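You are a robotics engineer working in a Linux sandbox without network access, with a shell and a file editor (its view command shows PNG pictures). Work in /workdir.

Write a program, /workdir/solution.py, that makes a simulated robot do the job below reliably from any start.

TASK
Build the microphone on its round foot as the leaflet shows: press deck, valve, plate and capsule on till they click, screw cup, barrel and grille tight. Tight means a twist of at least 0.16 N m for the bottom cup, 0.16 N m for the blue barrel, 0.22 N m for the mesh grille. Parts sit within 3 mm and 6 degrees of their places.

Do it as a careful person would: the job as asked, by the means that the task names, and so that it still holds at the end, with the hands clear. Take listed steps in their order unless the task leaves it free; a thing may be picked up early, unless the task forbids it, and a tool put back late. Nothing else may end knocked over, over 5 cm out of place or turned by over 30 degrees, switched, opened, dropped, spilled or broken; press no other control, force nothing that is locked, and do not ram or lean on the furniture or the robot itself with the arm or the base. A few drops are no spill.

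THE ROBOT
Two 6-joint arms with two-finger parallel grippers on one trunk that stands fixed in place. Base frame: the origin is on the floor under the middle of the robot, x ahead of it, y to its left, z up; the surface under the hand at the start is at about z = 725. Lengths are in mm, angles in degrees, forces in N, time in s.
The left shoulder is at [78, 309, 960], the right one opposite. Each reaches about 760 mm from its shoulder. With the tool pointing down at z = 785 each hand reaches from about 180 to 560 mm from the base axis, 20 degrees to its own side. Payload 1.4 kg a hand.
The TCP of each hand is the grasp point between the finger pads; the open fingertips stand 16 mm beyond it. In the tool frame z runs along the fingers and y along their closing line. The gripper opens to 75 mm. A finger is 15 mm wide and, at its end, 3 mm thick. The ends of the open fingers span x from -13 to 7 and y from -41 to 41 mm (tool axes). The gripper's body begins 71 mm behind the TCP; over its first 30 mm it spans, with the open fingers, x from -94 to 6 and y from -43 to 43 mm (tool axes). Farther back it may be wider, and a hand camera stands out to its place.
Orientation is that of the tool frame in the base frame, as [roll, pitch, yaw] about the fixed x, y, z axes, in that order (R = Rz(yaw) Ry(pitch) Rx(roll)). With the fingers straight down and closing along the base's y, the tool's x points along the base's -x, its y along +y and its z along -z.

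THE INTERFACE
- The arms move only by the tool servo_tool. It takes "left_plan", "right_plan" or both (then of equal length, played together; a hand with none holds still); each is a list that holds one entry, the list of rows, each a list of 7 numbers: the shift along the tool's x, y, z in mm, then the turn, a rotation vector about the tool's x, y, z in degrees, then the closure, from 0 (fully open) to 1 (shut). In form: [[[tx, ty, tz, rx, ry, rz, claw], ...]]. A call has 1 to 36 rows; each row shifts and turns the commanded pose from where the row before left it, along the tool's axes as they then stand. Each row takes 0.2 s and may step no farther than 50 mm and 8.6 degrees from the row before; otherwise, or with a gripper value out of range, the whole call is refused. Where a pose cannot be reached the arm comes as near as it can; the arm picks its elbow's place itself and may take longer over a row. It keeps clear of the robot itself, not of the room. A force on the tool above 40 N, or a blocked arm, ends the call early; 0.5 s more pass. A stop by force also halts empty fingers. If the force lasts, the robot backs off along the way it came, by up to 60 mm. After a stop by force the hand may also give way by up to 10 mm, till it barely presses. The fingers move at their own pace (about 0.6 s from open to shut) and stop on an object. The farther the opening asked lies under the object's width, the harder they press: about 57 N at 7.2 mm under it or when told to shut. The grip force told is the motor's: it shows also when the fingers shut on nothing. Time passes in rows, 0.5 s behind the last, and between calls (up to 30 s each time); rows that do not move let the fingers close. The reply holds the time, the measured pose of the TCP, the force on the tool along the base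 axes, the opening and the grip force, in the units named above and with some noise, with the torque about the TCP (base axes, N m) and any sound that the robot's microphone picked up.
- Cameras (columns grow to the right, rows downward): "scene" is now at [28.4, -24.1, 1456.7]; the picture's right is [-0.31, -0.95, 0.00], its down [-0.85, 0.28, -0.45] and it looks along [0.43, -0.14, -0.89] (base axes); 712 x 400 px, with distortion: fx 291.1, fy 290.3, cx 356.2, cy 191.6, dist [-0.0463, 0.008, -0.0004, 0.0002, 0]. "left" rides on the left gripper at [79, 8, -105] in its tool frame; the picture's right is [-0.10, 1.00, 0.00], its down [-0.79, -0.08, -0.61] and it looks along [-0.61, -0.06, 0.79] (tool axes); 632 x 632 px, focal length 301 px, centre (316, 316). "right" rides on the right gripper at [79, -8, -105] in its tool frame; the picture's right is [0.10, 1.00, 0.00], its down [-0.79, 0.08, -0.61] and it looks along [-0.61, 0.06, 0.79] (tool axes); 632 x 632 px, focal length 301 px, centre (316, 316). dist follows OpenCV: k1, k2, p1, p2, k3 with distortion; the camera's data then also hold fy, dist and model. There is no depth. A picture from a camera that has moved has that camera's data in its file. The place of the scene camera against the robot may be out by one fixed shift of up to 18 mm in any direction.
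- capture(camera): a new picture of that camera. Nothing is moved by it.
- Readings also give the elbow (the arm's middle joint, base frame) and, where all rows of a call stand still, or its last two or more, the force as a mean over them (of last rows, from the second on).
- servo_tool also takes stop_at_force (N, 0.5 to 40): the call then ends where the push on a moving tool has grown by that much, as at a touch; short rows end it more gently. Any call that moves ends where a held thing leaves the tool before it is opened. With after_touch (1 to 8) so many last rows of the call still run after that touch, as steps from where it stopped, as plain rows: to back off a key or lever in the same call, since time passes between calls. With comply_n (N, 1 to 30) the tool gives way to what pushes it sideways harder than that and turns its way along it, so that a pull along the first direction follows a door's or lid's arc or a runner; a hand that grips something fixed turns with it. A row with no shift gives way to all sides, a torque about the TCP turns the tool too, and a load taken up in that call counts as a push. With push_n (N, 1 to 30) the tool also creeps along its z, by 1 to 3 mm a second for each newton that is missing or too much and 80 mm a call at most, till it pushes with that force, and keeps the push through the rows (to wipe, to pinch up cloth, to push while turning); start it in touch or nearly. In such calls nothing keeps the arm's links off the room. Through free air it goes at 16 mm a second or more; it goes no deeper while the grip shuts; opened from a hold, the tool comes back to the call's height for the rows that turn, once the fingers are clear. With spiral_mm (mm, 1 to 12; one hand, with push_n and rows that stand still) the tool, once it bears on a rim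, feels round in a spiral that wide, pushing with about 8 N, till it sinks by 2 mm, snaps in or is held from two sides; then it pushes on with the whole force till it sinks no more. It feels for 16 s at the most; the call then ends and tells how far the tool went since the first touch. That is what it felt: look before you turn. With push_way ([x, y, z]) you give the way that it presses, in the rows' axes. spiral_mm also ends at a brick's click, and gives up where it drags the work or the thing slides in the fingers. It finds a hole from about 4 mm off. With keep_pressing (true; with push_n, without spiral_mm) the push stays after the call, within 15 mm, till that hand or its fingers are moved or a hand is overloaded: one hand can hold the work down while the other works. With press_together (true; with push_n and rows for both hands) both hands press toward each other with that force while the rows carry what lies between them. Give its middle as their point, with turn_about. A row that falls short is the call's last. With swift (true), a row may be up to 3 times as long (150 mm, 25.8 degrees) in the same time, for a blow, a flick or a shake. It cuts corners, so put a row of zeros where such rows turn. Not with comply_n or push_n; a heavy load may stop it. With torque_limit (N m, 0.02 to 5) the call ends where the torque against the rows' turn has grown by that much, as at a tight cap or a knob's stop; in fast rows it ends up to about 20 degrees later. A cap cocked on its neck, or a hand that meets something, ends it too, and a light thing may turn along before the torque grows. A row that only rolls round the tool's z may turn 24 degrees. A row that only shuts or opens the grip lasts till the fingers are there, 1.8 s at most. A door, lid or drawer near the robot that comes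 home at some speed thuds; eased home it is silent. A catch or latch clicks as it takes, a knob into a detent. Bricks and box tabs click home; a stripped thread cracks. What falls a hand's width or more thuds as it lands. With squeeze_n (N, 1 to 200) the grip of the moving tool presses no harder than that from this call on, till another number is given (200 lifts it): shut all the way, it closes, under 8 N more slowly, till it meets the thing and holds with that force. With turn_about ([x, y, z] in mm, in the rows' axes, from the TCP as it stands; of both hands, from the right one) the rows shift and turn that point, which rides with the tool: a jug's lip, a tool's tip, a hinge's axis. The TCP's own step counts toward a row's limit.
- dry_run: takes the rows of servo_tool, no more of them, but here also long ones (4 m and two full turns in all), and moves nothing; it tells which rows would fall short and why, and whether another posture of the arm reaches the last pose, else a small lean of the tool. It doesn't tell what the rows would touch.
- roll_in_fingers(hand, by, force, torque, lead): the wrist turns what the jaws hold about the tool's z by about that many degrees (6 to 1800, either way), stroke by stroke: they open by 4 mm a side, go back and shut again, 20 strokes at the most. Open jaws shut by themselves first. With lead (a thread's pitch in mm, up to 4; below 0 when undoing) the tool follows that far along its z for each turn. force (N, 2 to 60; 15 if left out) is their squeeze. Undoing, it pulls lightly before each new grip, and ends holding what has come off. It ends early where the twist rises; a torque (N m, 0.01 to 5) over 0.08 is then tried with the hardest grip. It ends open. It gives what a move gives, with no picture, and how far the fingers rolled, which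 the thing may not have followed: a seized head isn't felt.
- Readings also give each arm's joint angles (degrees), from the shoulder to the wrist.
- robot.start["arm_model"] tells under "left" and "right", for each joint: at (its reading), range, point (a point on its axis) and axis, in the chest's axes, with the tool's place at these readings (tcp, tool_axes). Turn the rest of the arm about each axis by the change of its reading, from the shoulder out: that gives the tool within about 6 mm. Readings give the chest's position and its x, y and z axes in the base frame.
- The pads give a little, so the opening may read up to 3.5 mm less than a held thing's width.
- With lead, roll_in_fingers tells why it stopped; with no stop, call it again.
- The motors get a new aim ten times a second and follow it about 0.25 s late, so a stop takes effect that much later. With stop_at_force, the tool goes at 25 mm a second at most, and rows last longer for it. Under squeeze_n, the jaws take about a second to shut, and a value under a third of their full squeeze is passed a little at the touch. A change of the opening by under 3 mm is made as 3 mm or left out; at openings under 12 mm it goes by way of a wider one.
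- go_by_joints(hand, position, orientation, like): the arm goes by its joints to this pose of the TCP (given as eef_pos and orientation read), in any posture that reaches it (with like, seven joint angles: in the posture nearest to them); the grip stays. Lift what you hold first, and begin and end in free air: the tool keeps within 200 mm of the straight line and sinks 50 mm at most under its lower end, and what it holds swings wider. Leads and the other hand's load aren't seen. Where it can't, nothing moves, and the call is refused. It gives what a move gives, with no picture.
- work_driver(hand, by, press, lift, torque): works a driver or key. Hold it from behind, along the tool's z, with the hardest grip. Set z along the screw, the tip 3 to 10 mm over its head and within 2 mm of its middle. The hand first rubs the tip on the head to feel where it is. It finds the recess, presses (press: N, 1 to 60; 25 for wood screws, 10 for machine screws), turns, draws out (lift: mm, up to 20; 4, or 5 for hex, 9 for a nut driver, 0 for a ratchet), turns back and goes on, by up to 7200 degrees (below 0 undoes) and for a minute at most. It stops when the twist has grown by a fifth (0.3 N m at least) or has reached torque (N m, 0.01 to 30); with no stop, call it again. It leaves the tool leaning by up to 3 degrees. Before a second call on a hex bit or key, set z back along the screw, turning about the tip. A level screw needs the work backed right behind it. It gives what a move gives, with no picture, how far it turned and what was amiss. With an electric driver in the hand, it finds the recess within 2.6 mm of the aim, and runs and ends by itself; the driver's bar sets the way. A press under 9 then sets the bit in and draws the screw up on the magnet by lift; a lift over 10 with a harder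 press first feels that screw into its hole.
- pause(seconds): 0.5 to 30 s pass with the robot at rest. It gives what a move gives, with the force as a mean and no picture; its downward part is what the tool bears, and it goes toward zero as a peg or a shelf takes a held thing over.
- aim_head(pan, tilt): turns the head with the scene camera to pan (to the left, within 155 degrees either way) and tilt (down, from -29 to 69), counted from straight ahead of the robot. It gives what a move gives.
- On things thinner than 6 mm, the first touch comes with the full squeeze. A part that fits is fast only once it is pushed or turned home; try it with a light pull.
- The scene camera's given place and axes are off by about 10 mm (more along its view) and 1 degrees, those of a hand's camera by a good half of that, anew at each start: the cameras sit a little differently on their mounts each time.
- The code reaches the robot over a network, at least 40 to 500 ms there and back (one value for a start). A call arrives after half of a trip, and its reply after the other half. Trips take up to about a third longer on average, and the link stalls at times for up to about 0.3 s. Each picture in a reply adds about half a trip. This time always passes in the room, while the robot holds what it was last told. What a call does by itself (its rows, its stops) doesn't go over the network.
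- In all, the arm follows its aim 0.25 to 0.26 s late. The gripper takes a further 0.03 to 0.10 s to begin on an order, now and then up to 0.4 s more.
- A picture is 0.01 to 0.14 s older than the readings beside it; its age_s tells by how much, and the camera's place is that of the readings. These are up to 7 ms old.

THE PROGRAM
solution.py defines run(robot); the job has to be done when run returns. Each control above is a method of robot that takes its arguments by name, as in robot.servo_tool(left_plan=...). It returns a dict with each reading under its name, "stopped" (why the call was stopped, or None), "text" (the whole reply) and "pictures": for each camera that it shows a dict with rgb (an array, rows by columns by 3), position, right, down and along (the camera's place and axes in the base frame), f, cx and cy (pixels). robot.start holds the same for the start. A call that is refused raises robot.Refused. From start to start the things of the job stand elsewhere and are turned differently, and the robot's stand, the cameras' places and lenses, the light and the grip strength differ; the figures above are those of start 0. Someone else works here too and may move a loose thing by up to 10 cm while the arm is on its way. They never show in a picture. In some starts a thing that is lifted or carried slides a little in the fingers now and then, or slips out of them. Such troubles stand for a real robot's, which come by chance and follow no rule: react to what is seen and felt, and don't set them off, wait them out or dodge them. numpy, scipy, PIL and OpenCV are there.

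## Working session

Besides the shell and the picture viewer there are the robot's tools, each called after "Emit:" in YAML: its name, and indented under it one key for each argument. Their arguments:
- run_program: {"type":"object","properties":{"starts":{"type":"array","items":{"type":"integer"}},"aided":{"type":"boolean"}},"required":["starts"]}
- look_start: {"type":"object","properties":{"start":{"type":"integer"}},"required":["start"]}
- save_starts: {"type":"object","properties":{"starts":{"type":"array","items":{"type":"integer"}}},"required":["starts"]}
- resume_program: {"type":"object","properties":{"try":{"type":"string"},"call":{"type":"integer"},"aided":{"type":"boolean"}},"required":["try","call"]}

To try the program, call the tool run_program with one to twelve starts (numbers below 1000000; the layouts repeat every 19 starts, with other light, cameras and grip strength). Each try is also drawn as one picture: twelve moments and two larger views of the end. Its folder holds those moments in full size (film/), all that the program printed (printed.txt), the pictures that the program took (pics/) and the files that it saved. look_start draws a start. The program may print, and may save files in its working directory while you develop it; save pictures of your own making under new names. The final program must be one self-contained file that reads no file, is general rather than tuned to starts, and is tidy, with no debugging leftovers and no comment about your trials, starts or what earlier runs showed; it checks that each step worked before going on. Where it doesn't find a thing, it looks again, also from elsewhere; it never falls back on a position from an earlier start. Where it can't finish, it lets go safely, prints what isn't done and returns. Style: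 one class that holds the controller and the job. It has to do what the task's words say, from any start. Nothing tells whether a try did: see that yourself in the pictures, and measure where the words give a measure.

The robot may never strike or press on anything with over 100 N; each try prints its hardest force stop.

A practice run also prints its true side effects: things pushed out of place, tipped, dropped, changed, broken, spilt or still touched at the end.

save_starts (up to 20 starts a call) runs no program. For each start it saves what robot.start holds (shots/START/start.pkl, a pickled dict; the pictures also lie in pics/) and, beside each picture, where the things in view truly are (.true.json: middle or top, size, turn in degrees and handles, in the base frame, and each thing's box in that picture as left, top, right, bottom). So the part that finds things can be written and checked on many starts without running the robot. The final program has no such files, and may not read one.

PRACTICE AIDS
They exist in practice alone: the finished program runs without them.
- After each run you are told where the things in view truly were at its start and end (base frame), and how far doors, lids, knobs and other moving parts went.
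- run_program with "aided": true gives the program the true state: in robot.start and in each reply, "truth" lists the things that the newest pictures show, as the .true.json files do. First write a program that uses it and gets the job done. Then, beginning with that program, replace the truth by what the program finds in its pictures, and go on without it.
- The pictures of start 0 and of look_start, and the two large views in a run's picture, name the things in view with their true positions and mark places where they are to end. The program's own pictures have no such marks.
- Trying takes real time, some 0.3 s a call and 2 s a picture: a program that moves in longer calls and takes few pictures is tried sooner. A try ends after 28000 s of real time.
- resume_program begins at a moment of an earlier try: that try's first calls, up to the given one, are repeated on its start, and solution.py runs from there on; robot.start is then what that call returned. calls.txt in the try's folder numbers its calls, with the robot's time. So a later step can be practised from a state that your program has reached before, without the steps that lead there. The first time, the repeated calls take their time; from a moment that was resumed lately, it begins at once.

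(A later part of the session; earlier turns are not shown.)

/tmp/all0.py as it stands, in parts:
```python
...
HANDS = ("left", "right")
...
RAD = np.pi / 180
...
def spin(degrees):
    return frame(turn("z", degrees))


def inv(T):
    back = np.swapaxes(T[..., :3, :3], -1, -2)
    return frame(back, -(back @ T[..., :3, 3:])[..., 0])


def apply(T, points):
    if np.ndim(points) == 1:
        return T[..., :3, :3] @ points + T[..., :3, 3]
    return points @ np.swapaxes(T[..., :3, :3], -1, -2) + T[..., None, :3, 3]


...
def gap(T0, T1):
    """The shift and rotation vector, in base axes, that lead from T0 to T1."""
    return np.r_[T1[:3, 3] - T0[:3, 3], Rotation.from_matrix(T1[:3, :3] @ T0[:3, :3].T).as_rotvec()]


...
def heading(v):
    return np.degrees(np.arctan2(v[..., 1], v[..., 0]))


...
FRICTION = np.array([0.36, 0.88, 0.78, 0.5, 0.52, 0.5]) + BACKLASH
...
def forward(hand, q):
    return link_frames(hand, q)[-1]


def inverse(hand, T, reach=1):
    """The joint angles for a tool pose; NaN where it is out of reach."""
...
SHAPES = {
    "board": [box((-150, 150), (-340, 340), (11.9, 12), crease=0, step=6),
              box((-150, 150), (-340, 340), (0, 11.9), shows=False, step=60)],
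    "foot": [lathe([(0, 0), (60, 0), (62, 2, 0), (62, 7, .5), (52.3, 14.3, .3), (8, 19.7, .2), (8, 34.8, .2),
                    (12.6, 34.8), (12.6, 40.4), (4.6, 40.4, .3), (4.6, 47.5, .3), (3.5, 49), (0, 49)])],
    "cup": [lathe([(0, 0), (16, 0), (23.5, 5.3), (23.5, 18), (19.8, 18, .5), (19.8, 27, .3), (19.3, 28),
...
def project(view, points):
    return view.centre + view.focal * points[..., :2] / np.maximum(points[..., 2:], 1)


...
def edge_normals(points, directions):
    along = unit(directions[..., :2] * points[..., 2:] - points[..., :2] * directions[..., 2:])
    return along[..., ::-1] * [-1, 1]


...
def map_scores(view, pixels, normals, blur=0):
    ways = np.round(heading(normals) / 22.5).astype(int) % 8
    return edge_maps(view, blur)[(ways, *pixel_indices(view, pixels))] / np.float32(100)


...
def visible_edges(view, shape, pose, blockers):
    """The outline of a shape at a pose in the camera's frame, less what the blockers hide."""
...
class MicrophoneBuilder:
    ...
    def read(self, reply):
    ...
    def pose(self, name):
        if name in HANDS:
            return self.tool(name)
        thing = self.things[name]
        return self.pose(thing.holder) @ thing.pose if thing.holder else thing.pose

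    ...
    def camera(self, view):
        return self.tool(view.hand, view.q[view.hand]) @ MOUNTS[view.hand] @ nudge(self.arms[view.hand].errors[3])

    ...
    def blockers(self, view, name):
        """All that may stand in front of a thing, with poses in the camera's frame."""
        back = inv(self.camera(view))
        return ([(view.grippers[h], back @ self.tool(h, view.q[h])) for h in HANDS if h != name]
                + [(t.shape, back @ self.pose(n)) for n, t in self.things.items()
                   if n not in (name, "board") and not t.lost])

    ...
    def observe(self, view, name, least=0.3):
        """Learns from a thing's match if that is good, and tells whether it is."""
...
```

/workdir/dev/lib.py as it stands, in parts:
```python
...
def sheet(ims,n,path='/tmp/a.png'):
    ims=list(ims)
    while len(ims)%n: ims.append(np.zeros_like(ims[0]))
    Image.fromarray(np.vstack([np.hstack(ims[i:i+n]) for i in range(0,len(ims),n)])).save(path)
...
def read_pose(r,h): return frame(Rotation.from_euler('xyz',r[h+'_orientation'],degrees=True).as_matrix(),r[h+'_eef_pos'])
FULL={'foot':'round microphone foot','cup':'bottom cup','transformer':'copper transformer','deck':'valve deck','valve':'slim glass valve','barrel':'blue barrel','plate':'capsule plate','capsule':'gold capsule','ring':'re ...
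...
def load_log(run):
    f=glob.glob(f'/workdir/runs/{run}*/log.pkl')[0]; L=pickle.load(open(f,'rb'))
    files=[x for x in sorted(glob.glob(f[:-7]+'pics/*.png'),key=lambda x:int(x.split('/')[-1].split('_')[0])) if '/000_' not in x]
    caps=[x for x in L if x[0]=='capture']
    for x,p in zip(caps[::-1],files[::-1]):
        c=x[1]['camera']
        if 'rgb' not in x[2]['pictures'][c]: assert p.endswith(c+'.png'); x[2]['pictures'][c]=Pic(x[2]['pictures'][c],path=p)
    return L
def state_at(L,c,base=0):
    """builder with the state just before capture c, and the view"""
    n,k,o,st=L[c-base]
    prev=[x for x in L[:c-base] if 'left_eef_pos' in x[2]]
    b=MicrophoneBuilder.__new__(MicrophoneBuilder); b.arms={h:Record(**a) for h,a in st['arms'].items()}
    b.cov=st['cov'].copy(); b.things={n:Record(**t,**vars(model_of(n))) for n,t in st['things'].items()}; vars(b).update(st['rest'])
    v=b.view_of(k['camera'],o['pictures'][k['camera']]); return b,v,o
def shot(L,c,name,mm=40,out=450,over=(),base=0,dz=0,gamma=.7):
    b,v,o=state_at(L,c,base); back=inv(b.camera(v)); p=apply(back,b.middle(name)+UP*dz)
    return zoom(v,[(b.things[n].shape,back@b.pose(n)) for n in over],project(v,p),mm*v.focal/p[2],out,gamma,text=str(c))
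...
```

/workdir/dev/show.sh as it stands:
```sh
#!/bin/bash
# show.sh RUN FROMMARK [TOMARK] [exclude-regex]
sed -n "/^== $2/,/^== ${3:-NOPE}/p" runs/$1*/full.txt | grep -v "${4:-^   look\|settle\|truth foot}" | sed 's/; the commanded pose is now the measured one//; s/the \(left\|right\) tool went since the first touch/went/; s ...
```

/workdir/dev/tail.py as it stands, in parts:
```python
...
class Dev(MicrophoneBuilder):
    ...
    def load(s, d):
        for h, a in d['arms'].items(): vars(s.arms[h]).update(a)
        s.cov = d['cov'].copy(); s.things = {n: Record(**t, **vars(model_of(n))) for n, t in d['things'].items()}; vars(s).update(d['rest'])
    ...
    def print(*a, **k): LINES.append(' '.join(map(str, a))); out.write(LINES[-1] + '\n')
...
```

View /tmp/a.png

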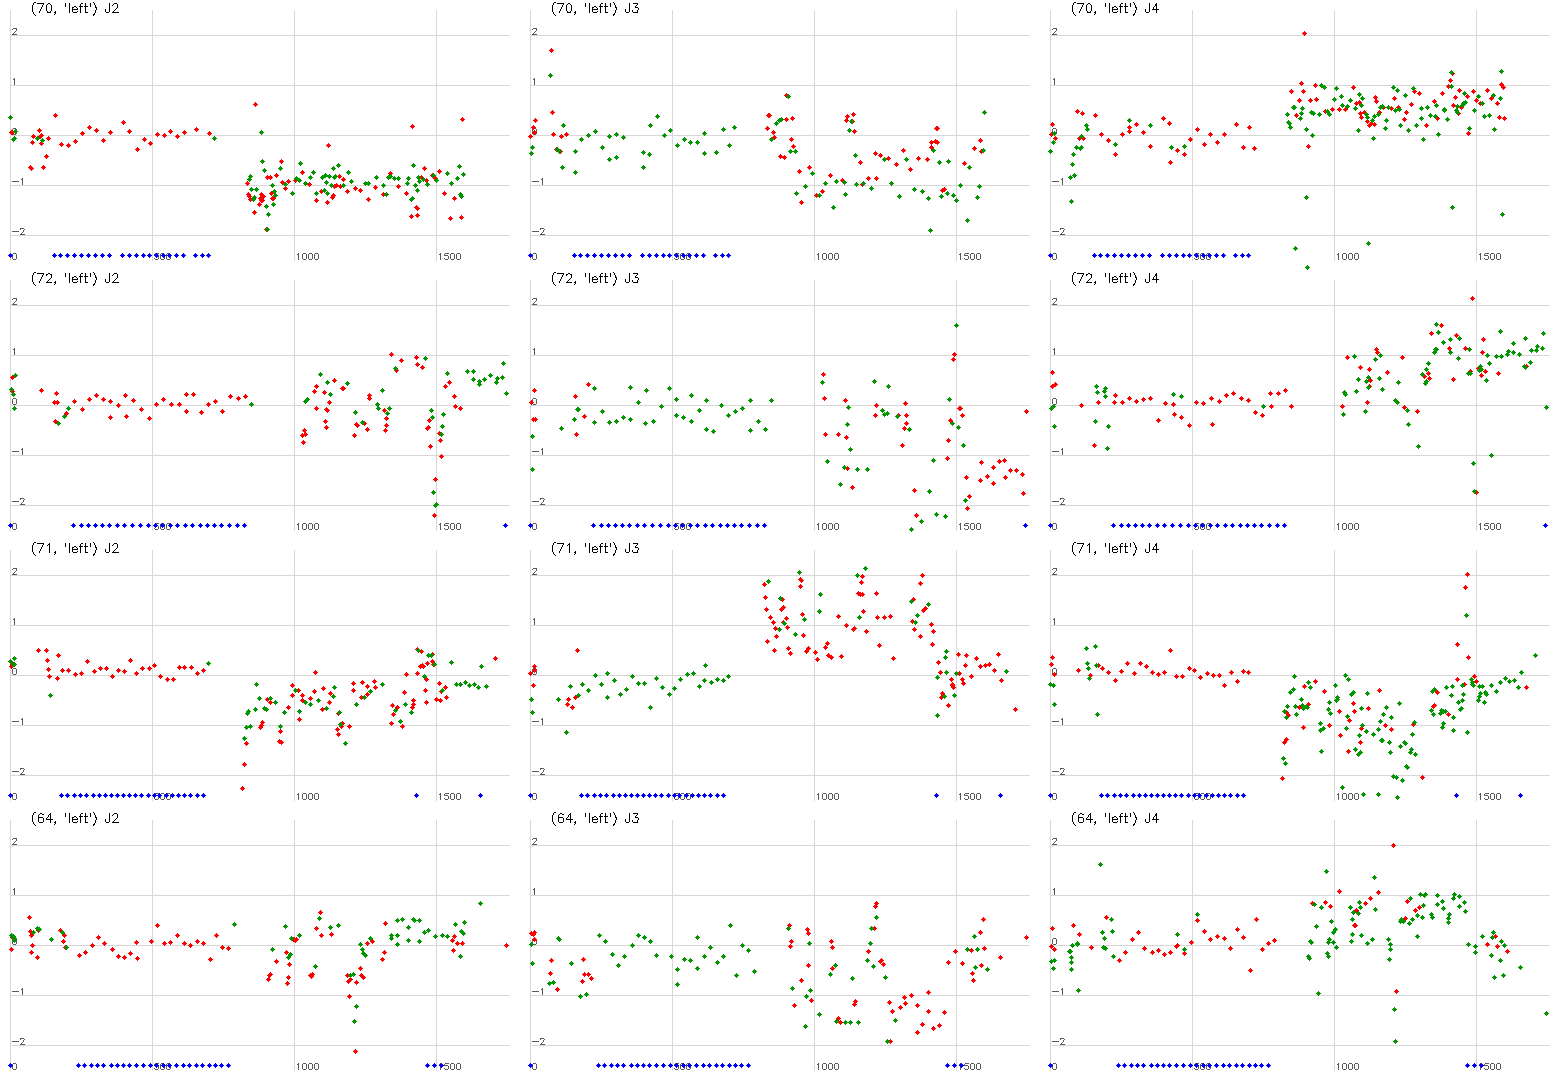

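```bash
cd /workdir; cat > /tmp/f3.py <<'E'
exec(open('/workdir/dev/lib.py').read())
s,a,b=map(int,sys.argv[1:4])
L=pickle.load(open(f'/workdir/runs/021_start{s}/log.pkl','rb'))
for i,(n,k,o,st) in enumerate(L):
    if n in('servo_tool','go_by_joints') and a<o['time']<b and ('left_plan' in k or k.get('hand')=='left'):
        A=st['arms']['left']; m1=inverse('left',read_pose(o,'left'),reach=np.inf)
        print(i,n[:2],o['time'],len(k.get('left_plan',[[]])[0]),'lag',(A['aim']-m1).round(1),'J6 %.0f'%m1[5],'load',A['load'],'w',o['left_gripper_width'],'Fz',o['left_force'][2],'STOP' if o['stopped'] else '', '' if A['in_step'] else 'out')
E
OMP_NUM_THREADS=1 python /tmp/f3.py 71 675 830
```

```text
506 se 676.5 15 lag [ -3.4 -11.5  21.4 -10.3  -1.3  86.1] J6 24 load -4 w 46.0 Fz -0.7 STOP 
507 se 677.3 1 lag [-0.1 -0.2 -0.1  0.1  0.   1.2] J6 23 load 0 w 46.0 Fz -1.9  out
508 se 678.6 1 lag [-0.1 -0.2 -0.   0.2  0.1  1.2] J6 23 load 0 w 58.9 Fz 0.2  out
509 go 679.5 0 lag [-0.1 -0.3  0.   0.1  0.   1.1] J6 23 load 0 w 58.9 Fz 0.0  out
512 se 682.3 6 lag [ 0.5  1.3 -0.9  0.6 -0.6 -0.6] J6 2 load 0 w 58.9 Fz 0.7  
513 se 683.9 1 lag [ 0.4  1.2 -0.7  0.4 -1.  -0.3] J6 2 load 0 w 46.0 Fz 0.1  
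514 se 685.0 2 lag [ 0.2  4.8  2.5 -2.9 -0.   0.2] J6 2 load -14 w 46.0 Fz 18.0  
515 se 686.2 3 lag [ 0.2  4.7  2.6 -3.   0.1  1.3] J6 3 load -14 w 46.0 Fz 16.7  
516 se 687.4 3 lag [ 0.3  4.8  2.5 -2.9 -0.   1.5] J6 4 load -14 w 46.0 Fz 17.3  
517 se 688.7 3 lag [ 0.4  4.7  2.6 -3.   0.1  1.7] J6 5 load -14 w 46.0 Fz 16.6  
518 se 689.9 3 lag [ 0.4  4.8  2.5 -2.9  0.1  1.9] J6 5 load -14 w 46.0 Fz 17.4  
519 se 691.1 3 lag [ 0.5  4.7  2.6 -2.9  0.1  1.8] J6 6 load -14 w 46.0 Fz 16.7  
520 se 692.4 3 lag [ 0.6  4.7  2.6 -3.   0.1  2. ] J6 7 load -14 w 46.0 Fz 17.8  
521 se 693.6 3 lag [ 0.6  4.7  2.6 -3.   0.3  1.8] J6 8 load -14 w 46.0 Fz 16.9  
522 se 694.9 3 lag [ 0.7  4.7  2.6 -3.   0.3  2.1] J6 9 load -14 w 46.0 Fz 17.8  
523 se 696.1 3 lag [ 0.1  0.1 -0.1 -0.1  0.   0. ] J6 9 load 0 w 46.0 Fz 0.5  
524 se 697.1 1 lag [ 0.1  0.   0.1 -0.3  0.  -0. ] J6 9 load 0 w 58.9 Fz 0.3  
525 se 699.0 6 lag [-0.  -1.5 -0.8  0.6  0.1 -0. ] J6 9 load 0 w 58.9 Fz -3.2  
528 se 705.6 14 lag [ 0.5 -1.3  1.2  0.4 -0.   0.5] J6 0 load 0 w 58.9 Fz 0.5  
588 se 818.5 23 lag [-0.8 -0.7  3.3 -1.5  0.7  0.4] J6 104 load 0 w 49.9 Fz 0.3  
590 se 821.6 6 lag [-0.8 -3.9  4.1 -2.2  0.7  0.4] J6 104 load 0 w 49.9 Fz -2.0  
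592 se 824.5 6 lag [-0.8 -2.6  2.6 -1.3  0.9 -0.4] J6 103 load 0 w 49.9 Fz -1.2  
593 se 825.8 3 lag [-0.9 -0.2  2.6 -0.8  0.5 -0.4] J6 103 load 0 w 49.9 Fz 0.2  
594 se 827.0 3 lag [-0.9 -3.4  2.4 -1.9 -0.4 -0.5] J6 103 load 0 w 49.9 Fz -2.1  
595 se 828.7 5 lag [-0.7 -2.9  3.  -2.3  0.8  0.4] J6 104 load 0 w 49.9 Fz -0.8  
596 se 829.9 3 lag [-0.7  0.5  2.3 -0.8  0.7  0.4] J6 104 load 0 w 49.9 Fz 2.3  
```

```bash
cd /workdir; cat > /tmp/f4.py <<'E'
exec(open('/workdir/dev/lib.py').read())
def lead(q,w): return FRICTION*w+np.eye(6)[1]*(0.013*max(q[1],0)*w[1]-.28)
rows={}
for s in (58,59,64,67,68,70,71,72,73,74):
    L=pickle.load(open(f'/workdir/runs/021_start{s}/log.pkl','rb'))
    for h in HANDS:
        ev=set(); clean=False; lag=None; pend=None
        for i,(n,k,o,st) in enumerate(L[1:],1):
            if n not in('servo_tool','go_by_joints'): continue
            mine=h+'_plan' in k or k.get('hand')==h
            A=st['arms'][h]; m1=inverse(h,read_pose(o,h),reach=np.inf)
            if not mine:
                ev.add('go' if n[0]=='g' else 'stop' if o['stopped'] else 'reach' if 'out of reach' in o['text'] else 'plain'); continue
            if n[0]=='g': clean=True; ev=set(); lag=np.zeros(6); continue
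            if o['stopped'] or 'out of reach' in o['text']: clean=False
            if ev and clean and len(k[h+'_plan'][0])<36 and np.abs(m1-A['motors']).min()>1:
                # error of the command, as a tool shift in the tool's own frame at the old posture
                res=A['aim']-m1-lead(m1,A['way'])
                e=gap(np.eye(4),inv(forward(h,m1+lead(m1,A['way'])))@forward(h,A['aim']))
                rows.setdefault(tuple(sorted(ev)),[]).append(np.abs(res[:5]).max())
            if ev-{'plain'}: clean=False
            ev=set()
for k,v in rows.items(): print(k,len(v),np.round(np.sort(v),1))
E
OMP_NUM_THREADS=1 python /tmp/f4.py
```

```text
('plain',) 78 [0.2 0.2 0.3 0.3 0.3 0.3 0.3 0.3 0.3 0.3 0.4 0.4 0.4 0.4 0.4 0.4 0.4 0.4 0.4 0.4 0.4 0.4 0.4 0.4 0.4 0.4 0.4 0.4 0.5 0.5 0.5 0.5 0.5 0.5 0.5 0.5 0.6 0.6 0.6 0.6 0.6 0.6 0.6 0.6 0.6 0.6 0.6 0.6 0.6
 0.6 0.6 0.6 0.6 0.7 0.7 0.7 0.7 0.7 0.7 0.7 0.7 0.7 0.7 0.7 0.8 0.8 0.8 0.8 0.8 0.8 0.8 0.8 0.9 0.9 1.1 1.1 1.4 1.4]
('go', 'plain', 'stop') 13 [0.3 0.5 0.7 0.8 0.9 1.  1.1 1.1 1.2 1.2 1.5 1.7 4.1]
('go', 'plain') 4 [0.4 0.8 0.9 1.2]
('go', 'plain', 'reach', 'stop') 5 [0.7 0.9 1.  1.2 1.4]
```

```bash
cd /workdir; grep -H "left the tool\|slipped\|thud" runs/0[12]*/full.txt runs/0[01]*/printed.txt 2>/dev/null | grep -v "^.*Trouble:" | sed 's/runs\///; s/\/full.txt//; s/  */ /g; s/(left hand)//' | cut -c1-150 | head -50; cat /tmp/q6.py | head -30
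```

```text
020_start41: ! 74 servo_tool 166.8 {'stopped in row 6 ': 'the held thing left the tool; the commanded pose is now the measured one'}
020_start41:TROUBLE 74 RuntimeError('the cup has slipped out of the fingers') note_loss:1470 < send:1139 < follow:1174 < travel:1192
020_start50: ! 772 servo_tool 1501.3 {'stopped in row 14 (right hand)': 'the held thing left the tool; the commanded pose is now the measured one'}
020_start50:TROUBLE 772 RuntimeError('the grille has slipped out of the fingers') note_loss:1470 < send:1139 < follow:1174 < screw:1647
021_start68: ! 523 servo_tool 1114.5 {'heard': 'thud'}
021_start68: ! 775 servo_tool 1600.3 {'stopped in row 7 ': 'the held thing left the tool; the commanded pose is now the measured one'}
021_start68:TROUBLE 775 RuntimeError('the barrel has slipped out of the fingers') lose:1432 < send:1145 < follow:1180 < line:1209
021_start71: ! 980 servo_tool 1426.0 {'stopped in row 5 ': 'the held thing left the tool; the commanded pose is now the measured one'}
021_start71:TROUBLE 980 RuntimeError('the barrel has slipped out of the fingers') lose:1432 < send:1145 < follow:1180 < line:1209
021_start73:TROUBLE 679 RuntimeError('the barrel has slipped out of the fingers') lose:1432 < send:1145 < grip:1257 < grip:2042
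021_start74: ! 296 servo_tool 547.3 {'heard': 'thud'}
010_start13/printed.txt: raise RuntimeError(f"the {name} slipped")
010_start13/printed.txt:RuntimeError: the foot slipped
exec(open('/workdir/dev/lib.py').read())
for f in sorted(glob.glob('/workdir/runs/01[4-9]*/log.pkl')+glob.glob('/workdir/runs/02*/log.pkl')):
    try: L=pickle.load(open(f,'rb'))
    except Exception as e: print(f,'??'); continue
    last={}; out=[]; grips=0; was=False; tcp={}
    for c,(n,k,o,st) in enumerate(L):
        for h in HANDS:
            if h+'_eef_pos' in o: tcp[h]=np.array(o[h+'_eef_pos'])
        if 'left the tool' in (o.get('stopped') or ''): out.append(f"[{c} t{o['time']:.0f} SLIP {[a['held'] for a in st['arms'].values()]}]")
        for t in o.get('truth',[]):
            p=np.array(t['centre']); nm=t['name']
            if nm not in FULL.values(): continue
            if nm in last and length(p-last[nm][0])>12 and abs(p[2]-last[nm][0][2])<3 and last[nm][2]>55 and min(length(p-x) for x in tcp.values())>55:
                out.append(f"[{last[nm][1]}-{c} t{o.get('time',0):.0f} {nm.split()[-1]} by {length(p-last[nm][0]):.0f}]")
            last[nm]=(p,c,min([length(p-x) for x in tcp.values()]+[999]))
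    if len(L)>60: print(f.split('/')[-2],len(L),' '.join(out)[:260],flush=True); del L
```

```bash
cd /workdir; W=190 dev/show.sh 021_start58 valve_done barrel_held 'truth foot\|watch' | head -75
```

```text
== valve_done call 667 t 991.6
 plan card 0.1s left rank 0 slant 0 steep 0 open 24 cost 20 fit
 look 670 l left 0.84/5/0.0 barre 0.71/17/0.9 stand 0.81/4/1.0 card 0.66/7/3.2
 look 672 l left 0.86/4/0.0 barre 0.70/9/0.4 stand 0.82/2/0.4 card 0.61/4/0.2
 settle l 2 calls miss 4.87 -> 0.86 [-0.55 -0.28 -0.85] t 1012.0
 settle l 3 calls miss 3.82 -> 1.37 [-1.1 0.52 0.9 ] t 1017.8
 grip l (0, 200) 1.0 59.2 t 1018.9
 look 682 l left 0.77/7/0.0 barre 0.70/9/1.0 capsu 0.75/1/0.3 card 0.65/2/1.5
 truth card [459.0, 197.0, 817.0] yaw -90.0 tilt 1 [786.0, 847.0] {} | est [460.37 192.87 817.44] tilt 2.3
== card_held call 682 t 1020.9
 look 685 l left 0.81/60/0.0! stand 0.73/3/1.1 grill 0.33/63/0.0! rack 0.12/1/0.0! foot 0.95/3/1.7 cup 0.67/23/0.2 deck 0.39/11/0.3 valve 0.46/15/0.5 card 0.64/0/0.2
 look 686 r right 0.89/1/0.0 cup 0.58/2/0.8 deck 0.42/45/0.0! valve 0.59/42/0.0! card 0.75/14/1.2
 look 688 l left 0.82/66/0.0! stand 0.75/4/0.9 grill 0.29/5/0.0! barre 0.70/8/0.9 foot 0.94/1/0.2 cup 0.69/0/0.0 deck 0.39/14/0.2 valve 0.38/26/0.0! card 0.60/1/0.1
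 look 689 r right 0.89/1/0.0 cup 0.60/14/0.7 deck 0.45/17/0.5 valve 0.55/66/0.0! card 0.73/12/0.7
 settle l 1 calls miss 6.87 -> 0.97 [-0.2 0.95 0.03] t 1036.6
 look 692 l left 0.82/61/0.0! stand 0.77/1/0.5 grill 0.23/20/0.0! rack 0.24/3/0.0! foot 0.92/1/0.3 cup 0.70/0/0.0 deck 0.46/9/0.2 valve 0.45/31/0.0! card 0.61/3/0.1
 look 693 r right 0.89/1/0.0 cup 0.59/2/0.1 deck 0.44/60/0.0! valve 0.53/67/0.0! card 0.84/11/0.7
 settle l 1 calls miss 1.19 -> 0.40 [-0.23 -0.2 -0.68] t 1041.9
 rel dipped card [-0.65 -0.63 14.22] tilt [-0.39 -0.05] t 1043.8 F [-3.1 1.8 4.5] [0.02, 0.04, 0.01] w 1.0
 rel pre-wiggle card [-0.56 -0.44 13.56] tilt [-0.71 -0.59] t 1046.7 F [-0.5 -1. 8.2] [0.0, 0.07, -0.02] w 1.0
 rel wiggled card [-0.34 -0.71 13.56] tilt [-1.05 -0.85] t 1051.0 F [-1.2 -0.8 9. ] [0.0, 0.01, 0.03] w 1.0
 look 699 l left 0.82/60/0.0! stand 0.78/1/0.2 grill 0.28/9/0.0! rack 0.18/0/0.0! foot 0.92/6/0.4 cup 0.67/3/0.2 deck 0.47/12/0.2 valve 0.45/37/0.0! card 0.61/2/0.2
 look 700 r right 0.90/1/0.0 cup 0.56/4/0.2 deck 0.43/25/0.3 valve 0.55/65/0.0! card 0.80/11/1.1
 look 703 l left 0.81/74/0.0! stand 0.78/3/0.6 grill 0.28/14/0.0! rack 0.18/2/0.0! foot 0.91/4/0.4 cup 0.69/3/0.2 deck 0.41/9/0.2 valve 0.42/33/0.0! card 0.58/2/0.1
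 look 704 r right 0.89/1/0.0 cup 0.56/5/0.2 deck 0.42/26/0.0! valve 0.37/23/0.7 card 0.65/16/0.8
 look 706 l left 0.82/78/0.0! stand 0.75/7/0.5 grill 0.28/44/0.0! rack 0.19/1/0.0! foot 0.91/11/0.5 cup 0.71/5/0.2 deck 0.44/13/0.1 valve 0.43/37/0.0! card 0.63/2/0.1
 look 707 r right 0.89/1/0.0 cup 0.56/4/0.2 deck 0.43/24/0.1 valve 0.38/27/0.0! card 0.66/13/0.4
 settle l 5 calls miss 5.23 -> 0.25 [-1.37 1.72 -5.57] t 1066.9
 rel dipped card [-1.47 -0.9 13.93] tilt [-0.49 0.12] t 1068.8 F [-2.1 2.3 4.6] [0.02, 0.02, 0.04] w 1.0
 rel pre-wiggle card [-1.35 -1.26 13.29] tilt [-0.35 -0.47] t 1071.9 F [-1.6 0.9 8. ] [0.03, 0.01, 0.02] w 1.0
 rel wiggled card [-1.59 -1.14 13.76] tilt [-0.84 -0.97] t 1076.2 F [-0.4 -0.3 8.6] [0.01, 0.0, 0.0] w 1.0
 look 717 l left 0.81/67/0.0! stand 0.78/1/0.2 grill 0.29/36/0.0! rack 0.18/2/0.0! foot 0.92/5/0.5 cup 0.69/1/0.1 deck 0.46/7/0.1 valve 0.45/47/0.0! card 0.63/2/0.3
 look 718 r right 0.90/1/0.0 cup 0.56/4/0.2 deck 0.42/16/0.2 valve 0.43/44/0.0! card 0.79/13/0.9
 look 721 l left 0.80/78/0.0! stand 0.76/7/0.9 grill 0.29/16/0.0! rack 0.14/5/0.0! foot 0.91/10/0.7 cup 0.69/6/0.2 deck 0.40/14/0.2 valve 0.41/34/0.0! card 0.58/3/0.1
 look 722 r right 0.89/1/0.0 cup 0.56/3/0.1 deck 0.44/8/0.1 valve 0.34/6/0.2 card 0.70/15/0.8
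 look 724 l left 0.80/77/0.0! stand 0.77/10/0.7 grill 0.28/36/0.0! rack 0.21/2/0.0! foot 0.90/18/0.7 cup 0.71/6/0.2 deck 0.45/17/0.1 valve 0.43/38/0.0! card 0.57/3/0.1
 look 725 r right 0.89/1/0.0 cup 0.56/3/0.1 deck 0.45/9/0.1 valve 0.36/18/0.3 card 0.74/12/0.3
 settle l 2 calls miss 5.64 -> 0.33 [-0.58 0.4 -1.12] t 1088.3
 rel dipped card [-1.96 -0.13 7.77] tilt [-0.62 0.04] t 1090.2 F [-1.2 -0.7 1.4] [0.0, -0.01, 0.09] w 1.0
 look 730 l left 0.79/77/0.0! stand 0.78/5/0.8 grill 0.23/22/0.0! rack 0.22/8/0.0! foot 0.92/4/0.5 cup 0.71/2/0.1 deck 0.46/7/0.1 valve 0.40/36/0.0! card 0.57/1/0.4
 look 731 r right 0.86/1/0.0 cup 0.56/2/0.1 deck 0.47/43/0.0! valve 0.39/34/0.0! card 0.80/20/2.7
 rel entered card [-1.79 0.49 5.41] tilt [ 0.2 -0.12] t 1091.8 F [ 4. -4.5 -0.8] [-0.02, 0.07, -0.02] w 1.0
== card_in call 731 t 1091.8
 rel pre-wiggle card [-2.53 0.78 3.06] tilt [ 0.15 -0.39] t 1096.1 F [-1.4 -0.1 8.2] [0.01, -0.05, 0.03] w 1.0
 rel wiggled card [-2.58 0.54 3.16] tilt [-0.37 -0.85] t 1100.4 F [ 1. -1.6 8.8] [0.02, -0.04, 0.01] w 1.0
 grip l (13.6,) 14.0 0.0 t 1102.7
 look 738 l left 0.79/5/0.0 stand 0.76/2/0.6 grill 0.29/38/0.0! rack 0.19/2/0.0! foot 0.92/1/0.3 cup 0.68/1/0.0 deck 0.48/7/0.1 valve 0.46/37/0.0! card 0.66/10/2.5
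 look 739 r right 0.88/1/0.0 foot 0.71/1/0.1 cup 0.56/7/0.2 deck 0.49/5/0.1 valve 0.38/14/0.2 card 0.64/6/1.1
 rel left card [-4.31 0.66 0.53] tilt [0.59 0.97] t 1104.6
 truth card [285.0, -21.0, 839.0] yaw -6.0 tilt 2 [809.0, 869.0] {} | est [285. -23.29 839.42] tilt 1.5
== card_left call 739 t 1104.6
Trouble: the card isn't home.
TROUBLE 739 RuntimeError("the card isn't home") confirm:1716 < confirm:2025 < mount:1743 < persist:1879
== trouble739 call 739 t 1104.6
 look 741 l left 0.81/5/0.0 foot 0.94/1/0.3 stand 0.75/1/0.1 grill 0.27/5/0.0! card 0.59/3/0.3
 look 743 l left 0.80/5/0.0 foot 0.93/1/0.4 stand 0.79/1/0.2 grill 0.30/6/0.0! card 0.64/4/0.2
 settle l 2 calls miss 5.94 -> 1.76 [-0.61 -1.64 0.17] t 1115.5
 settle l 4 calls miss 2.04 -> 1.39 [ 0.41 -0.37 1.83] t 1122.4
 grip l (0, 200) 1.0 59.4 t 1123.4
 rel pre-wiggle card [-5.35 0. 0.55] tilt [-0.31 -0.99] t 1126.0 F [-1.1 -0.6 7.8] [0.0, -0.06, 0.0] w 1.0
 rel wiggled card [-5.32 -0.13 0.31] tilt [-0.68 -1.21] t 1130.2 F [-2.7 1.1 7.7] [-0.03, -0.08, 0.02] w 1.0
 grip l (13.6,) 14.0 0.1 t 1132.4
 look 759 l left 0.81/5/0.0 stand 0.75/4/1.2 grill 0.28/45/0.0! rack 0.25/1/0.0! foot 0.93/2/0.4 cup 0.69/1/0.0 deck 0.45/11/0.1 valve 0.45/64/0.0! card 0.63/6/1.2
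 look 760 r right 0.88/1/0.0 cup 0.57/6/0.3 deck 0.47/6/0.2 valve 0.37/10/0.2 card 0.62/9/0.4
 rel left card [-5.43 0.76 0.17] tilt [ 0.68 -2.34] t 1134.2
 truth card [286.0, -19.0, 839.0] yaw -6.0 tilt 2 [809.0, 869.0] {} | est [286.37 -21.88 839.06] tilt 2.0
== card_left call 760 t 1134.2
Trouble: the card isn't home.
TROUBLE 760 RuntimeError("the card isn't home") confirm:1716 < confirm:2025 < mount:1743 < persist:1879
== trouble760 call 760 t 1134.2
 look 763 r right 0.79/14/0.0 foot 0.94/7/1.6 stand 0.71/2/0.5 grill 0.30/30/0.0! card 0.53/5/0.6
 look 765 r right 0.79/15/0.0 foot 0.92/5/0.9 stand 0.74/1/0.4 grill 0.29/44/0.0! card 0.57/4/0.3
 settle r 0 calls miss 1.17 -> 1.17 [ 0.22 1.02 -0.73] t 1148.6
 settle r 0 calls miss 0.99 -> 0.99 [-0.32 0.48 -1.15] t 1150.5
 grip r (0, 200) 1.0 59.0 t 1151.6
```

```bash
cd /workdir; cat > /tmp/c1.py <<'E'
exec(open('/workdir/dev/lib.py').read())
for s in (58,64,68,71,72,74):
    L=pickle.load(open(f'/workdir/runs/021_start{s}/log.pkl','rb'))
    T={}; out=[]; lastp=None
    for i,(n,k,o,st) in enumerate(L):
        for t in o.get('truth',[]): T[t['name']]=t
        if n=='capture' and 'deck' in st['rest']['fitted'] and 'card' not in st['rest']['fitted'] and k['camera']=='right':
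            th=st['things']; D=th['foot']['pose']@th['deck']['pose']; B=th['board']['pose']
            sl=th['deck']['slot']
            e=(heading(D[:3,0])-T[FULL['deck']]['yaw']+180)%360-180
            out.append(f"{i}:{e:.1f}±{np.sqrt(st['cov'][sl+5,sl+5])/RAD:.1f}({T[FULL['deck']]['yaw']:.0f},{T[FULL['foot']]['yaw']:.0f})")
    print(s,'board yaw err %.1f'%((heading(B[:3,0])-T[FULL['board']]['yaw']-90+90)%180-90),' '.join(out[::max(1,len(out)//12)]))
E
OMP_NUM_THREADS=1 python /tmp/c1.py
cat > /tmp/v1.py <<'E'
exec(open('/workdir/dev/lib.py').read())
L=load_log('021_start58')
ims=[]
for c in (693,700,699):
    ims.append(shot(L,c,'deck',mm=30,out=500,dz=12))
for c in (693,700,699):
    ims.append(shot(L,c,'deck',mm=30,out=500,dz=12,over=('deck','valve')))
sheet(ims,3)
E
OMP_NUM_THREADS=1 python /tmp/v1.py
```

```text
58 board yaw err -0.3 645:34.7±0.7(-43,164) 648:34.8±0.5(-43,164) 659:35.0±0.4(-43,164) 667:35.3±0.3(-43,164) 686:35.3±0.3(-43,164) 689:35.6±0.3(-43,164) 693:35.9±0.3(-43,164) 700:36.1±0.3(-43,164) 704:35.9±0.3(-43,164) 707:36.0±0.2(-43,164) 718:35.8±0.2(-43,164) 722:35.8±0.2(-43,164) 725:36.0±0.2(-43,164) 731:35.9±0.2(-43,164) 739:35.9±0.2(-43,164) 760:35.9±0.2(-43,164) 763:35.8±0.2(-43,164) 765:35.9±0.2(-43,164) 776:35.9±0.2(-43,164)
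64 board yaw err -0.5 726:-0.0±1.0(-159,-118) 729:0.2±0.6(-159,-118) 735:0.1±0.5(-159,-118) 746:0.1±0.4(-159,-118) 749:0.0±0.4(-159,-118) 761:0.1±0.3(-159,-118) 764:0.1±0.3(-159,-118) 771:0.1±0.3(-159,-118) 779:0.0±0.3(-159,-118) 782:-0.0±0.3(-159,-118) 784:-0.0±0.3(-159,-118) 795:-0.0±0.3(-159,-118)
68 board yaw err -0.4 302:0.3±0.7(-59,-99) 345:0.1±0.2(-59,-99) 390:0.0±0.2(-59,-99) 431:-0.0±0.2(-59,-99) 477:-1.0±0.1(-58,-99) 517:0.0±0.1(-59,-99) 545:-0.0±0.1(-59,-99) 592:-0.0±0.1(-59,-99) 627:-0.0±0.1(-59,-99) 659:-0.0±0.1(-59,-99) 711:0.0±0.1(-59,-99) 735:0.0±0.1(-59,-99) 759:0.0±0.1(-59,-99) 830:-0.0±0.1(-59,-99)
71 board yaw err 0.1 683:0.2±1.0(-44,63) 704:0.2±0.4(-44,63) 717:0.2±0.3(-44,63) 734:0.1±0.3(-44,63) 761:0.0±0.2(-44,63) 782:-0.0±0.2(-44,63) 800:-0.0±0.2(-44,63) 834:0.0±0.2(-44,63) 855:-0.0±0.2(-44,63) 876:-0.0±0.2(-44,63) 891:-0.0±0.2(-44,63) 916:-0.0±0.2(-44,63) 946:-0.1±0.1(-44,63) 963:-0.1±0.1(-44,63)
72 board yaw err -0.6 748:0.7±1.1(-39,-56) 751:-0.4±0.7(-39,-56) 760:-0.6±0.5(-39,-56) 768:-0.9±0.4(-39,-56) 771:-0.7±0.4(-39,-56) 773:-0.4±0.4(-39,-56) 775:-0.4±0.4(-39,-56) 796:-0.5±0.3(-39,-56) 799:-0.5±0.3(-39,-56) 805:-0.4±0.3(-39,-56) 811:-0.4±0.3(-39,-56) 815:-0.4±0.3(-39,-56) 818:-0.4±0.2(-39,-56) 826:-0.4±0.2(-39,-56) 830:-0.4±0.2(-39,-56) 833:-0.4±0.2(-39,-56) 845:-0.4±0.2(-39,-56) 849:-0.4±0.2(-39,-56) 852:-0.3±0.2(-39,-56) 860:-0.3±0.2(-39,-56) 868:-0.3±0.2(-39,-56)
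74 board yaw err -0.2 275:0.1±1.0(10,-99) 302:0.2±0.3(10,-99) 350:0.3±0.3(10,-99) 401:0.2±0.3(10,-99) 493:0.2±0.3(10,-99) 584:0.1±0.3(10,-99) 677:0.1±0.3(10,-99) 770:0.1±0.3(10,-100) 828:0.1±0.3(10,-100) 918:0.1±0.3(10,-100) 1009:0.1±0.3(10,-99) 1104:0.1±0.3(10,-99)
```

View /tmp/a.png

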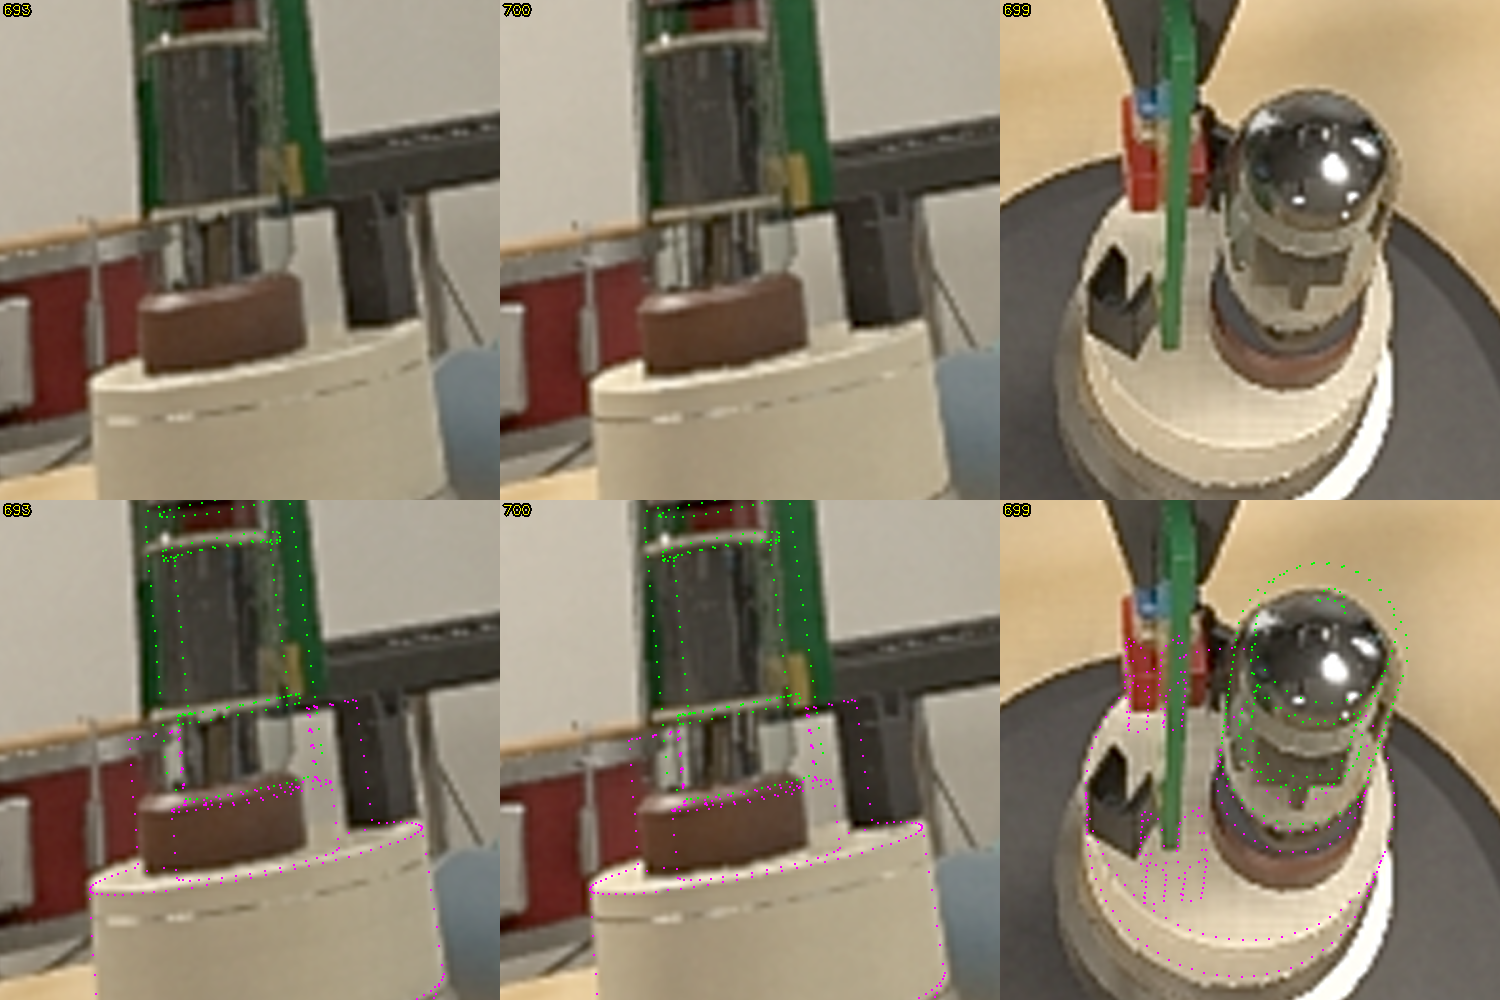

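```bash
cd /workdir; cat > /tmp/c2.py <<'E'
exec(open('/workdir/dev/lib.py').read())
yaws=np.arange(0,360,5)
def scan(b,v):
    seen=inv(b.camera(v))@b.pose('deck'); bl=b.blockers(v,'deck'); out=[]
    for a in yaws:
        T=seen@spin(a)
        P,D,W=visible_edges(v,SHAPES['deck'],T,bl)
        k=P[:,2]>15.6
        S=apply(T,P[k]); N=edge_normals(S,D[k]@T[:3,:3].T)
        out.append(map_scores(v,project(v,S),N,1)@W[k]/(W[k].sum()+10))
    return np.array(out)
for s in (58,64,67,68,71,72,74):
    L=load_log(f'021_start{s}'); M=pickle.load(open(f'/workdir/runs/021_start{s}/marks.pkl','rb'))
    c1=M['deck_left']['call']; c0=M['deck_held']['call']
    caps=[i for i in range(c0-25,c1+1) if L[i][0]=='capture']
    caps=[i for i in caps if i<=c0][-3:]+caps[-2:]
    T={}; res=[]; tot=0
    for i,(n,k,o,st) in enumerate(L[:c1+1]):
        for t in o.get('truth',[]): T[t['name']]=t
        if i in caps:
            b,v,o=state_at(L,i)
            b.observe(v,v.hand)
            for n in b.fitted+['deck']: b.observe(v,n)
            t0=time.process_time(); sc=scan(b,v); dt=time.process_time()-t0
            e=(heading(b.pose('deck')[:3,0])+yaws-T[FULL['deck']]['yaw']+180)%360-180
            res.append(f"{v.hand[0]} {e[sc.argmax()]:4.0f} {sc[np.abs(e)<8].max():.2f}/{sc[np.abs(e)>15].max():.2f}")
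    print(s,' | '.join(res),'%.1fs'%dt,flush=True)
E
OMP_NUM_THREADS=1 python /tmp/c2.py
```

```text
58 l   -0 0.27/0.09 | l   -0 0.24/0.07 | l   -1 0.21/0.07 | l   26 0.00/0.00 | r   -2 0.34/0.05 0.8s
64 l   -0 0.35/0.08 | l   -0 0.35/0.05 | l   -0 0.31/0.08 | l   -0 0.00/0.00 | r   -0 0.25/0.07 0.8s
67 l    1 0.22/0.10 | l    1 0.21/0.08 | l   -0 0.20/0.08 | l   -0 0.22/0.06 | r    5 0.12/0.09 0.5s
68 l    0 0.23/0.08 | l    0 0.20/0.05 | l    0 0.21/0.05 | l    0 0.21/0.06 | r  -35 0.14/0.17 0.8s
71 l   -1 0.22/0.07 | l   -1 0.23/0.09 | l    0 0.20/0.07 | l   -0 0.26/0.10 | r  -85 0.19/0.21 0.8s
72 l   -0 0.21/0.09 | l   -0 0.20/0.06 | l    0 0.17/0.06 | l   -0 0.21/0.05 | r -106 0.09/0.09 0.8s
74 l   -0 0.29/0.06 | l   -0 0.29/0.08 | l   -0 0.29/0.06 | l    0 0.29/0.08 | r    0 0.15/0.12 0.8s
```

```bash
cd /workdir; cat > /tmp/c3.py <<'E'
exec(open('/workdir/dev/lib.py').read())
for s in (58,):
    L=load_log(f'021_start{s}'); M=pickle.load(open(f'/workdir/runs/021_start{s}/marks.pkl','rb'))
    c1=M['deck_left']['call']; c0=M['deck_held']['call']; T={}
    for i,(n,k,o,st) in enumerate(L[:c1+30]):
        for t in o.get('truth',[]): T[t['name']]=t
        if n=='capture' and i>c0-25:
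            b,v,o=state_at(L,i); print(i,v.hand,b.things['deck'].holder,'est %.0f'%heading(b.pose('deck')[:3,0]),'true',T[FULL['deck']]['yaw'],T[FULL['deck']]['centre'],'foot',T[FULL['foot']]['yaw'], '%.0f'%heading(b.pose('foot')[:3,0]))
E
OMP_NUM_THREADS=1 python /tmp/c3.py;  W=190 dev/show.sh 021_start58 transformer_done deck_done 'truth foot\|watch\|settle'
```

```text
563 left None est 28 true 28.0 [561.0, 98.0, 752.0] foot 164.0 135
564 right None est 28 true 28.0 [561.0, 98.0, 752.0] foot 164.0 135
571 left None est 28 true 28.0 [561.0, 98.0, 752.0] foot 164.0 135
572 right None est 28 true 28.0 [561.0, 98.0, 752.0] foot 164.0 135
574 left None est 28 true 28.0 [561.0, 98.0, 752.0] foot 164.0 135
576 left None est 28 true 28.0 [561.0, 98.0, 752.0] foot 164.0 135
584 left left est 27 true 28.0 [560.0, 98.0, 801.0] foot 164.0 135
587 left left est -17 true -16.0 [283.0, -22.0, 831.0] foot 164.0 135
588 right left est -17 true -16.0 [283.0, -22.0, 831.0] foot 164.0 135
590 left left est -17 true -16.0 [285.0, -25.0, 822.0] foot 164.0 135
591 right left est -16 true -16.0 [285.0, -25.0, 822.0] foot 164.0 135
598 left left est -17 true -16.0 [280.0, -28.0, 810.0] foot 164.0 135
599 right left est -16 true -16.0 [280.0, -28.0, 810.0] foot 164.0 135
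606 left foot est -17 true -15.0 [281.0, -28.0, 809.0] foot 164.0 135
607 right foot est -16 true -15.0 [281.0, -28.0, 809.0] foot 164.0 135
610 right foot est -17 true -43.0 [280.0, -28.0, 809.0] foot 164.0 135
612 right foot est -18 true -43.0 [280.0, -28.0, 809.0] foot 164.0 135
623 left foot est -17 true -43.0 [280.0, -28.0, 808.0] foot 164.0 135
624 right foot est -17 true -43.0 [280.0, -28.0, 808.0] foot 164.0 135
626 left foot est -10 true -43.0 [280.0, -28.0, 808.0] foot 164.0 135
628 left foot est -10 true -43.0 [280.0, -28.0, 808.0] foot 164.0 135
640 left foot est -10 true -43.0 [280.0, -28.0, 808.0] foot 164.0 135
644 left foot est -10 true -43.0 [280.0, -28.0, 808.0] foot 164.0 135
645 right foot est -8 true -43.0 [280.0, -28.0, 808.0] foot 164.0 135
647 left foot est -8 true -43.0 [280.0, -28.0, 808.0] foot 164.0 135
648 right foot est -8 true -43.0 [280.0, -28.0, 808.0] foot 164.0 135
== transformer_done call 572 t 830.6
 plan deck 0.6s left rank 0 slant 22 steep 23 open 61 cost 26 fit
 look 574 l left 0.91/0/0.0 stand 0.70/7/1.4 deck 0.71/6/0.7
 look 576 l left 0.90/0/0.0 stand 0.76/2/0.6 deck 0.61/5/1.0
 grip l (0, 200) 38.0 58.9 t 848.9
 look 584 l left 0.86/5/0.0 stand 0.71/5/1.2 deck 0.62/4/2.1
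 truth deck [560.0, 98.0, 801.0] yaw 28.0 tilt 1 [786.0, 816.0] {} | est [560.37 94.44 804.25] tilt 0.7
== deck_held call 584 t 850.9
 look 587 l left 0.79/7/0.0 foot 0.75/2/1.1 cup 0.65/5/0.5 trans 0.74/2/0.1 deck 0.61/1/0.6
 look 588 r right 0.77/1/0.0 foot 0.69/4/1.0 cup 0.59/1/0.1 trans 0.66/1/0.1 deck 0.51/5/0.7
 look 590 l left 0.79/5/0.0 foot 0.75/5/0.5 cup 0.66/2/0.2 trans 0.71/1/0.1 deck 0.61/1/0.2
 look 591 r right 0.77/0/0.0 foot 0.68/5/0.3 cup 0.56/1/0.1 trans 0.57/3/0.2 deck 0.52/9/0.5
 rel dipped deck [0.26 2. 7.68] tilt [ 0.39 -0.44] t 869.5 F [-1. 0. 0.9] [0.05, 0.03, 0.05] w 38.0
 look 598 l left 0.82/4/0.0 foot 0.72/9/0.9 cup 0.69/1/0.2 deck 0.62/1/0.6
 look 599 r right 0.78/1/0.0 foot 0.68/3/0.2 cup 0.56/2/0.1 trans 0.44/12/0.3 deck 0.47/8/1.2
 rel entered deck [-0.44 0.75 2.44] tilt [ 0.36 -0.09] t 871.4 F [-0.6 -0.4 2.3] [0.03, 0.04, 0.02] w 38.0
== deck_in call 599 t 871.4
 rel pre-wiggle deck [-0.1 0.83 0.17] tilt [0.48 0.27] t 875.8 F [-0.7 -0.7 9.2] [0.11, 0.05, 0.02] w 38.0
 rel wiggled deck [-0.14 0.88 0.08] tilt [0.74 0.57] t 880.0 F [-2.2 0. 9.9] [0.06, -0.01, 0.06] w 38.0
 grip l (50.8,) 51.0 0.2 t 882.2
 look 606 l left 0.85/0/0.0 foot 0.75/2/0.4 cup 0.64/9/0.4 deck 0.67/2/1.5
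 look 607 r right 0.78/1/0.0 foot 0.69/1/0.0 cup 0.57/1/0.1 deck 0.53/3/0.8
 rel left deck [0.04 0.68 1.32] tilt [ 0.28 -0.32] t 884.0
 truth deck [281.0, -28.0, 809.0] yaw -15.0 tilt 0 [794.0, 824.0] {} | est [279.71 -31.04 809.75] tilt 0.1
 look 610 r right 0.91/1/0.0 foot 0.91/7/1.5 deck 0.38/10/0.9
 look 612 r right 0.91/1/0.0 foot 0.92/4/0.7 deck 0.39/8/0.6
 grip r (0, 200) 37.8 59.1 t 903.6
 rel lean 10 deck [-0.36 -0.3 0.3 ] tilt [0.47 0.28] t 904.7 F [ 2.9 2.5 14.6] [0.04, -0.01, -0.01] w 37.8
 rel lean 14 deck [-0.35 -0.21 0. ] tilt [0.48 0.26] t 905.6 F [ 1.3 1.4 16.8] [0.0, -0.01, -0.01] w 37.8
 rel lean 18 deck [-0.29 0.01 -0.65] tilt [0.48 0.24] t 906.4 F [ 1.2 0.7 21. ] [0.03, 0.05, -0.01] w 37.8
 ! 619 servo_tool 907.3 {'heard': 'snap'}
 rel lean 22 deck [-0.26 -0.64 -1.75] tilt [0.44 0.36] t 907.3 F [ 2.6 1.7 25.6] [-0.1, 0.07, -0.06] w 37.8
 grip r (50.8,) 50.8 0.1 t 909.8
 look 623 l left 0.85/0/0.0 barre 0.65/2/0.9 card 0.64/32/0.0! stand 0.85/2/0.5
 look 624 r right 0.89/3/0.0 foot 0.91/1/0.3 cup 0.67/2/0.2 deck 0.42/7/1.1
 rel left deck [-0.31 -0.23 0.02] tilt [-0.09 0.18] t 911.7
 truth deck [280.0, -28.0, 808.0] yaw -43.0 tilt 0 [793.0, 823.0] {} | est [279.35 -31.56 808.4 ] tilt 0.5
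== deck_left call 624 t 911.7
== deck_done call 624 t 911.7
```

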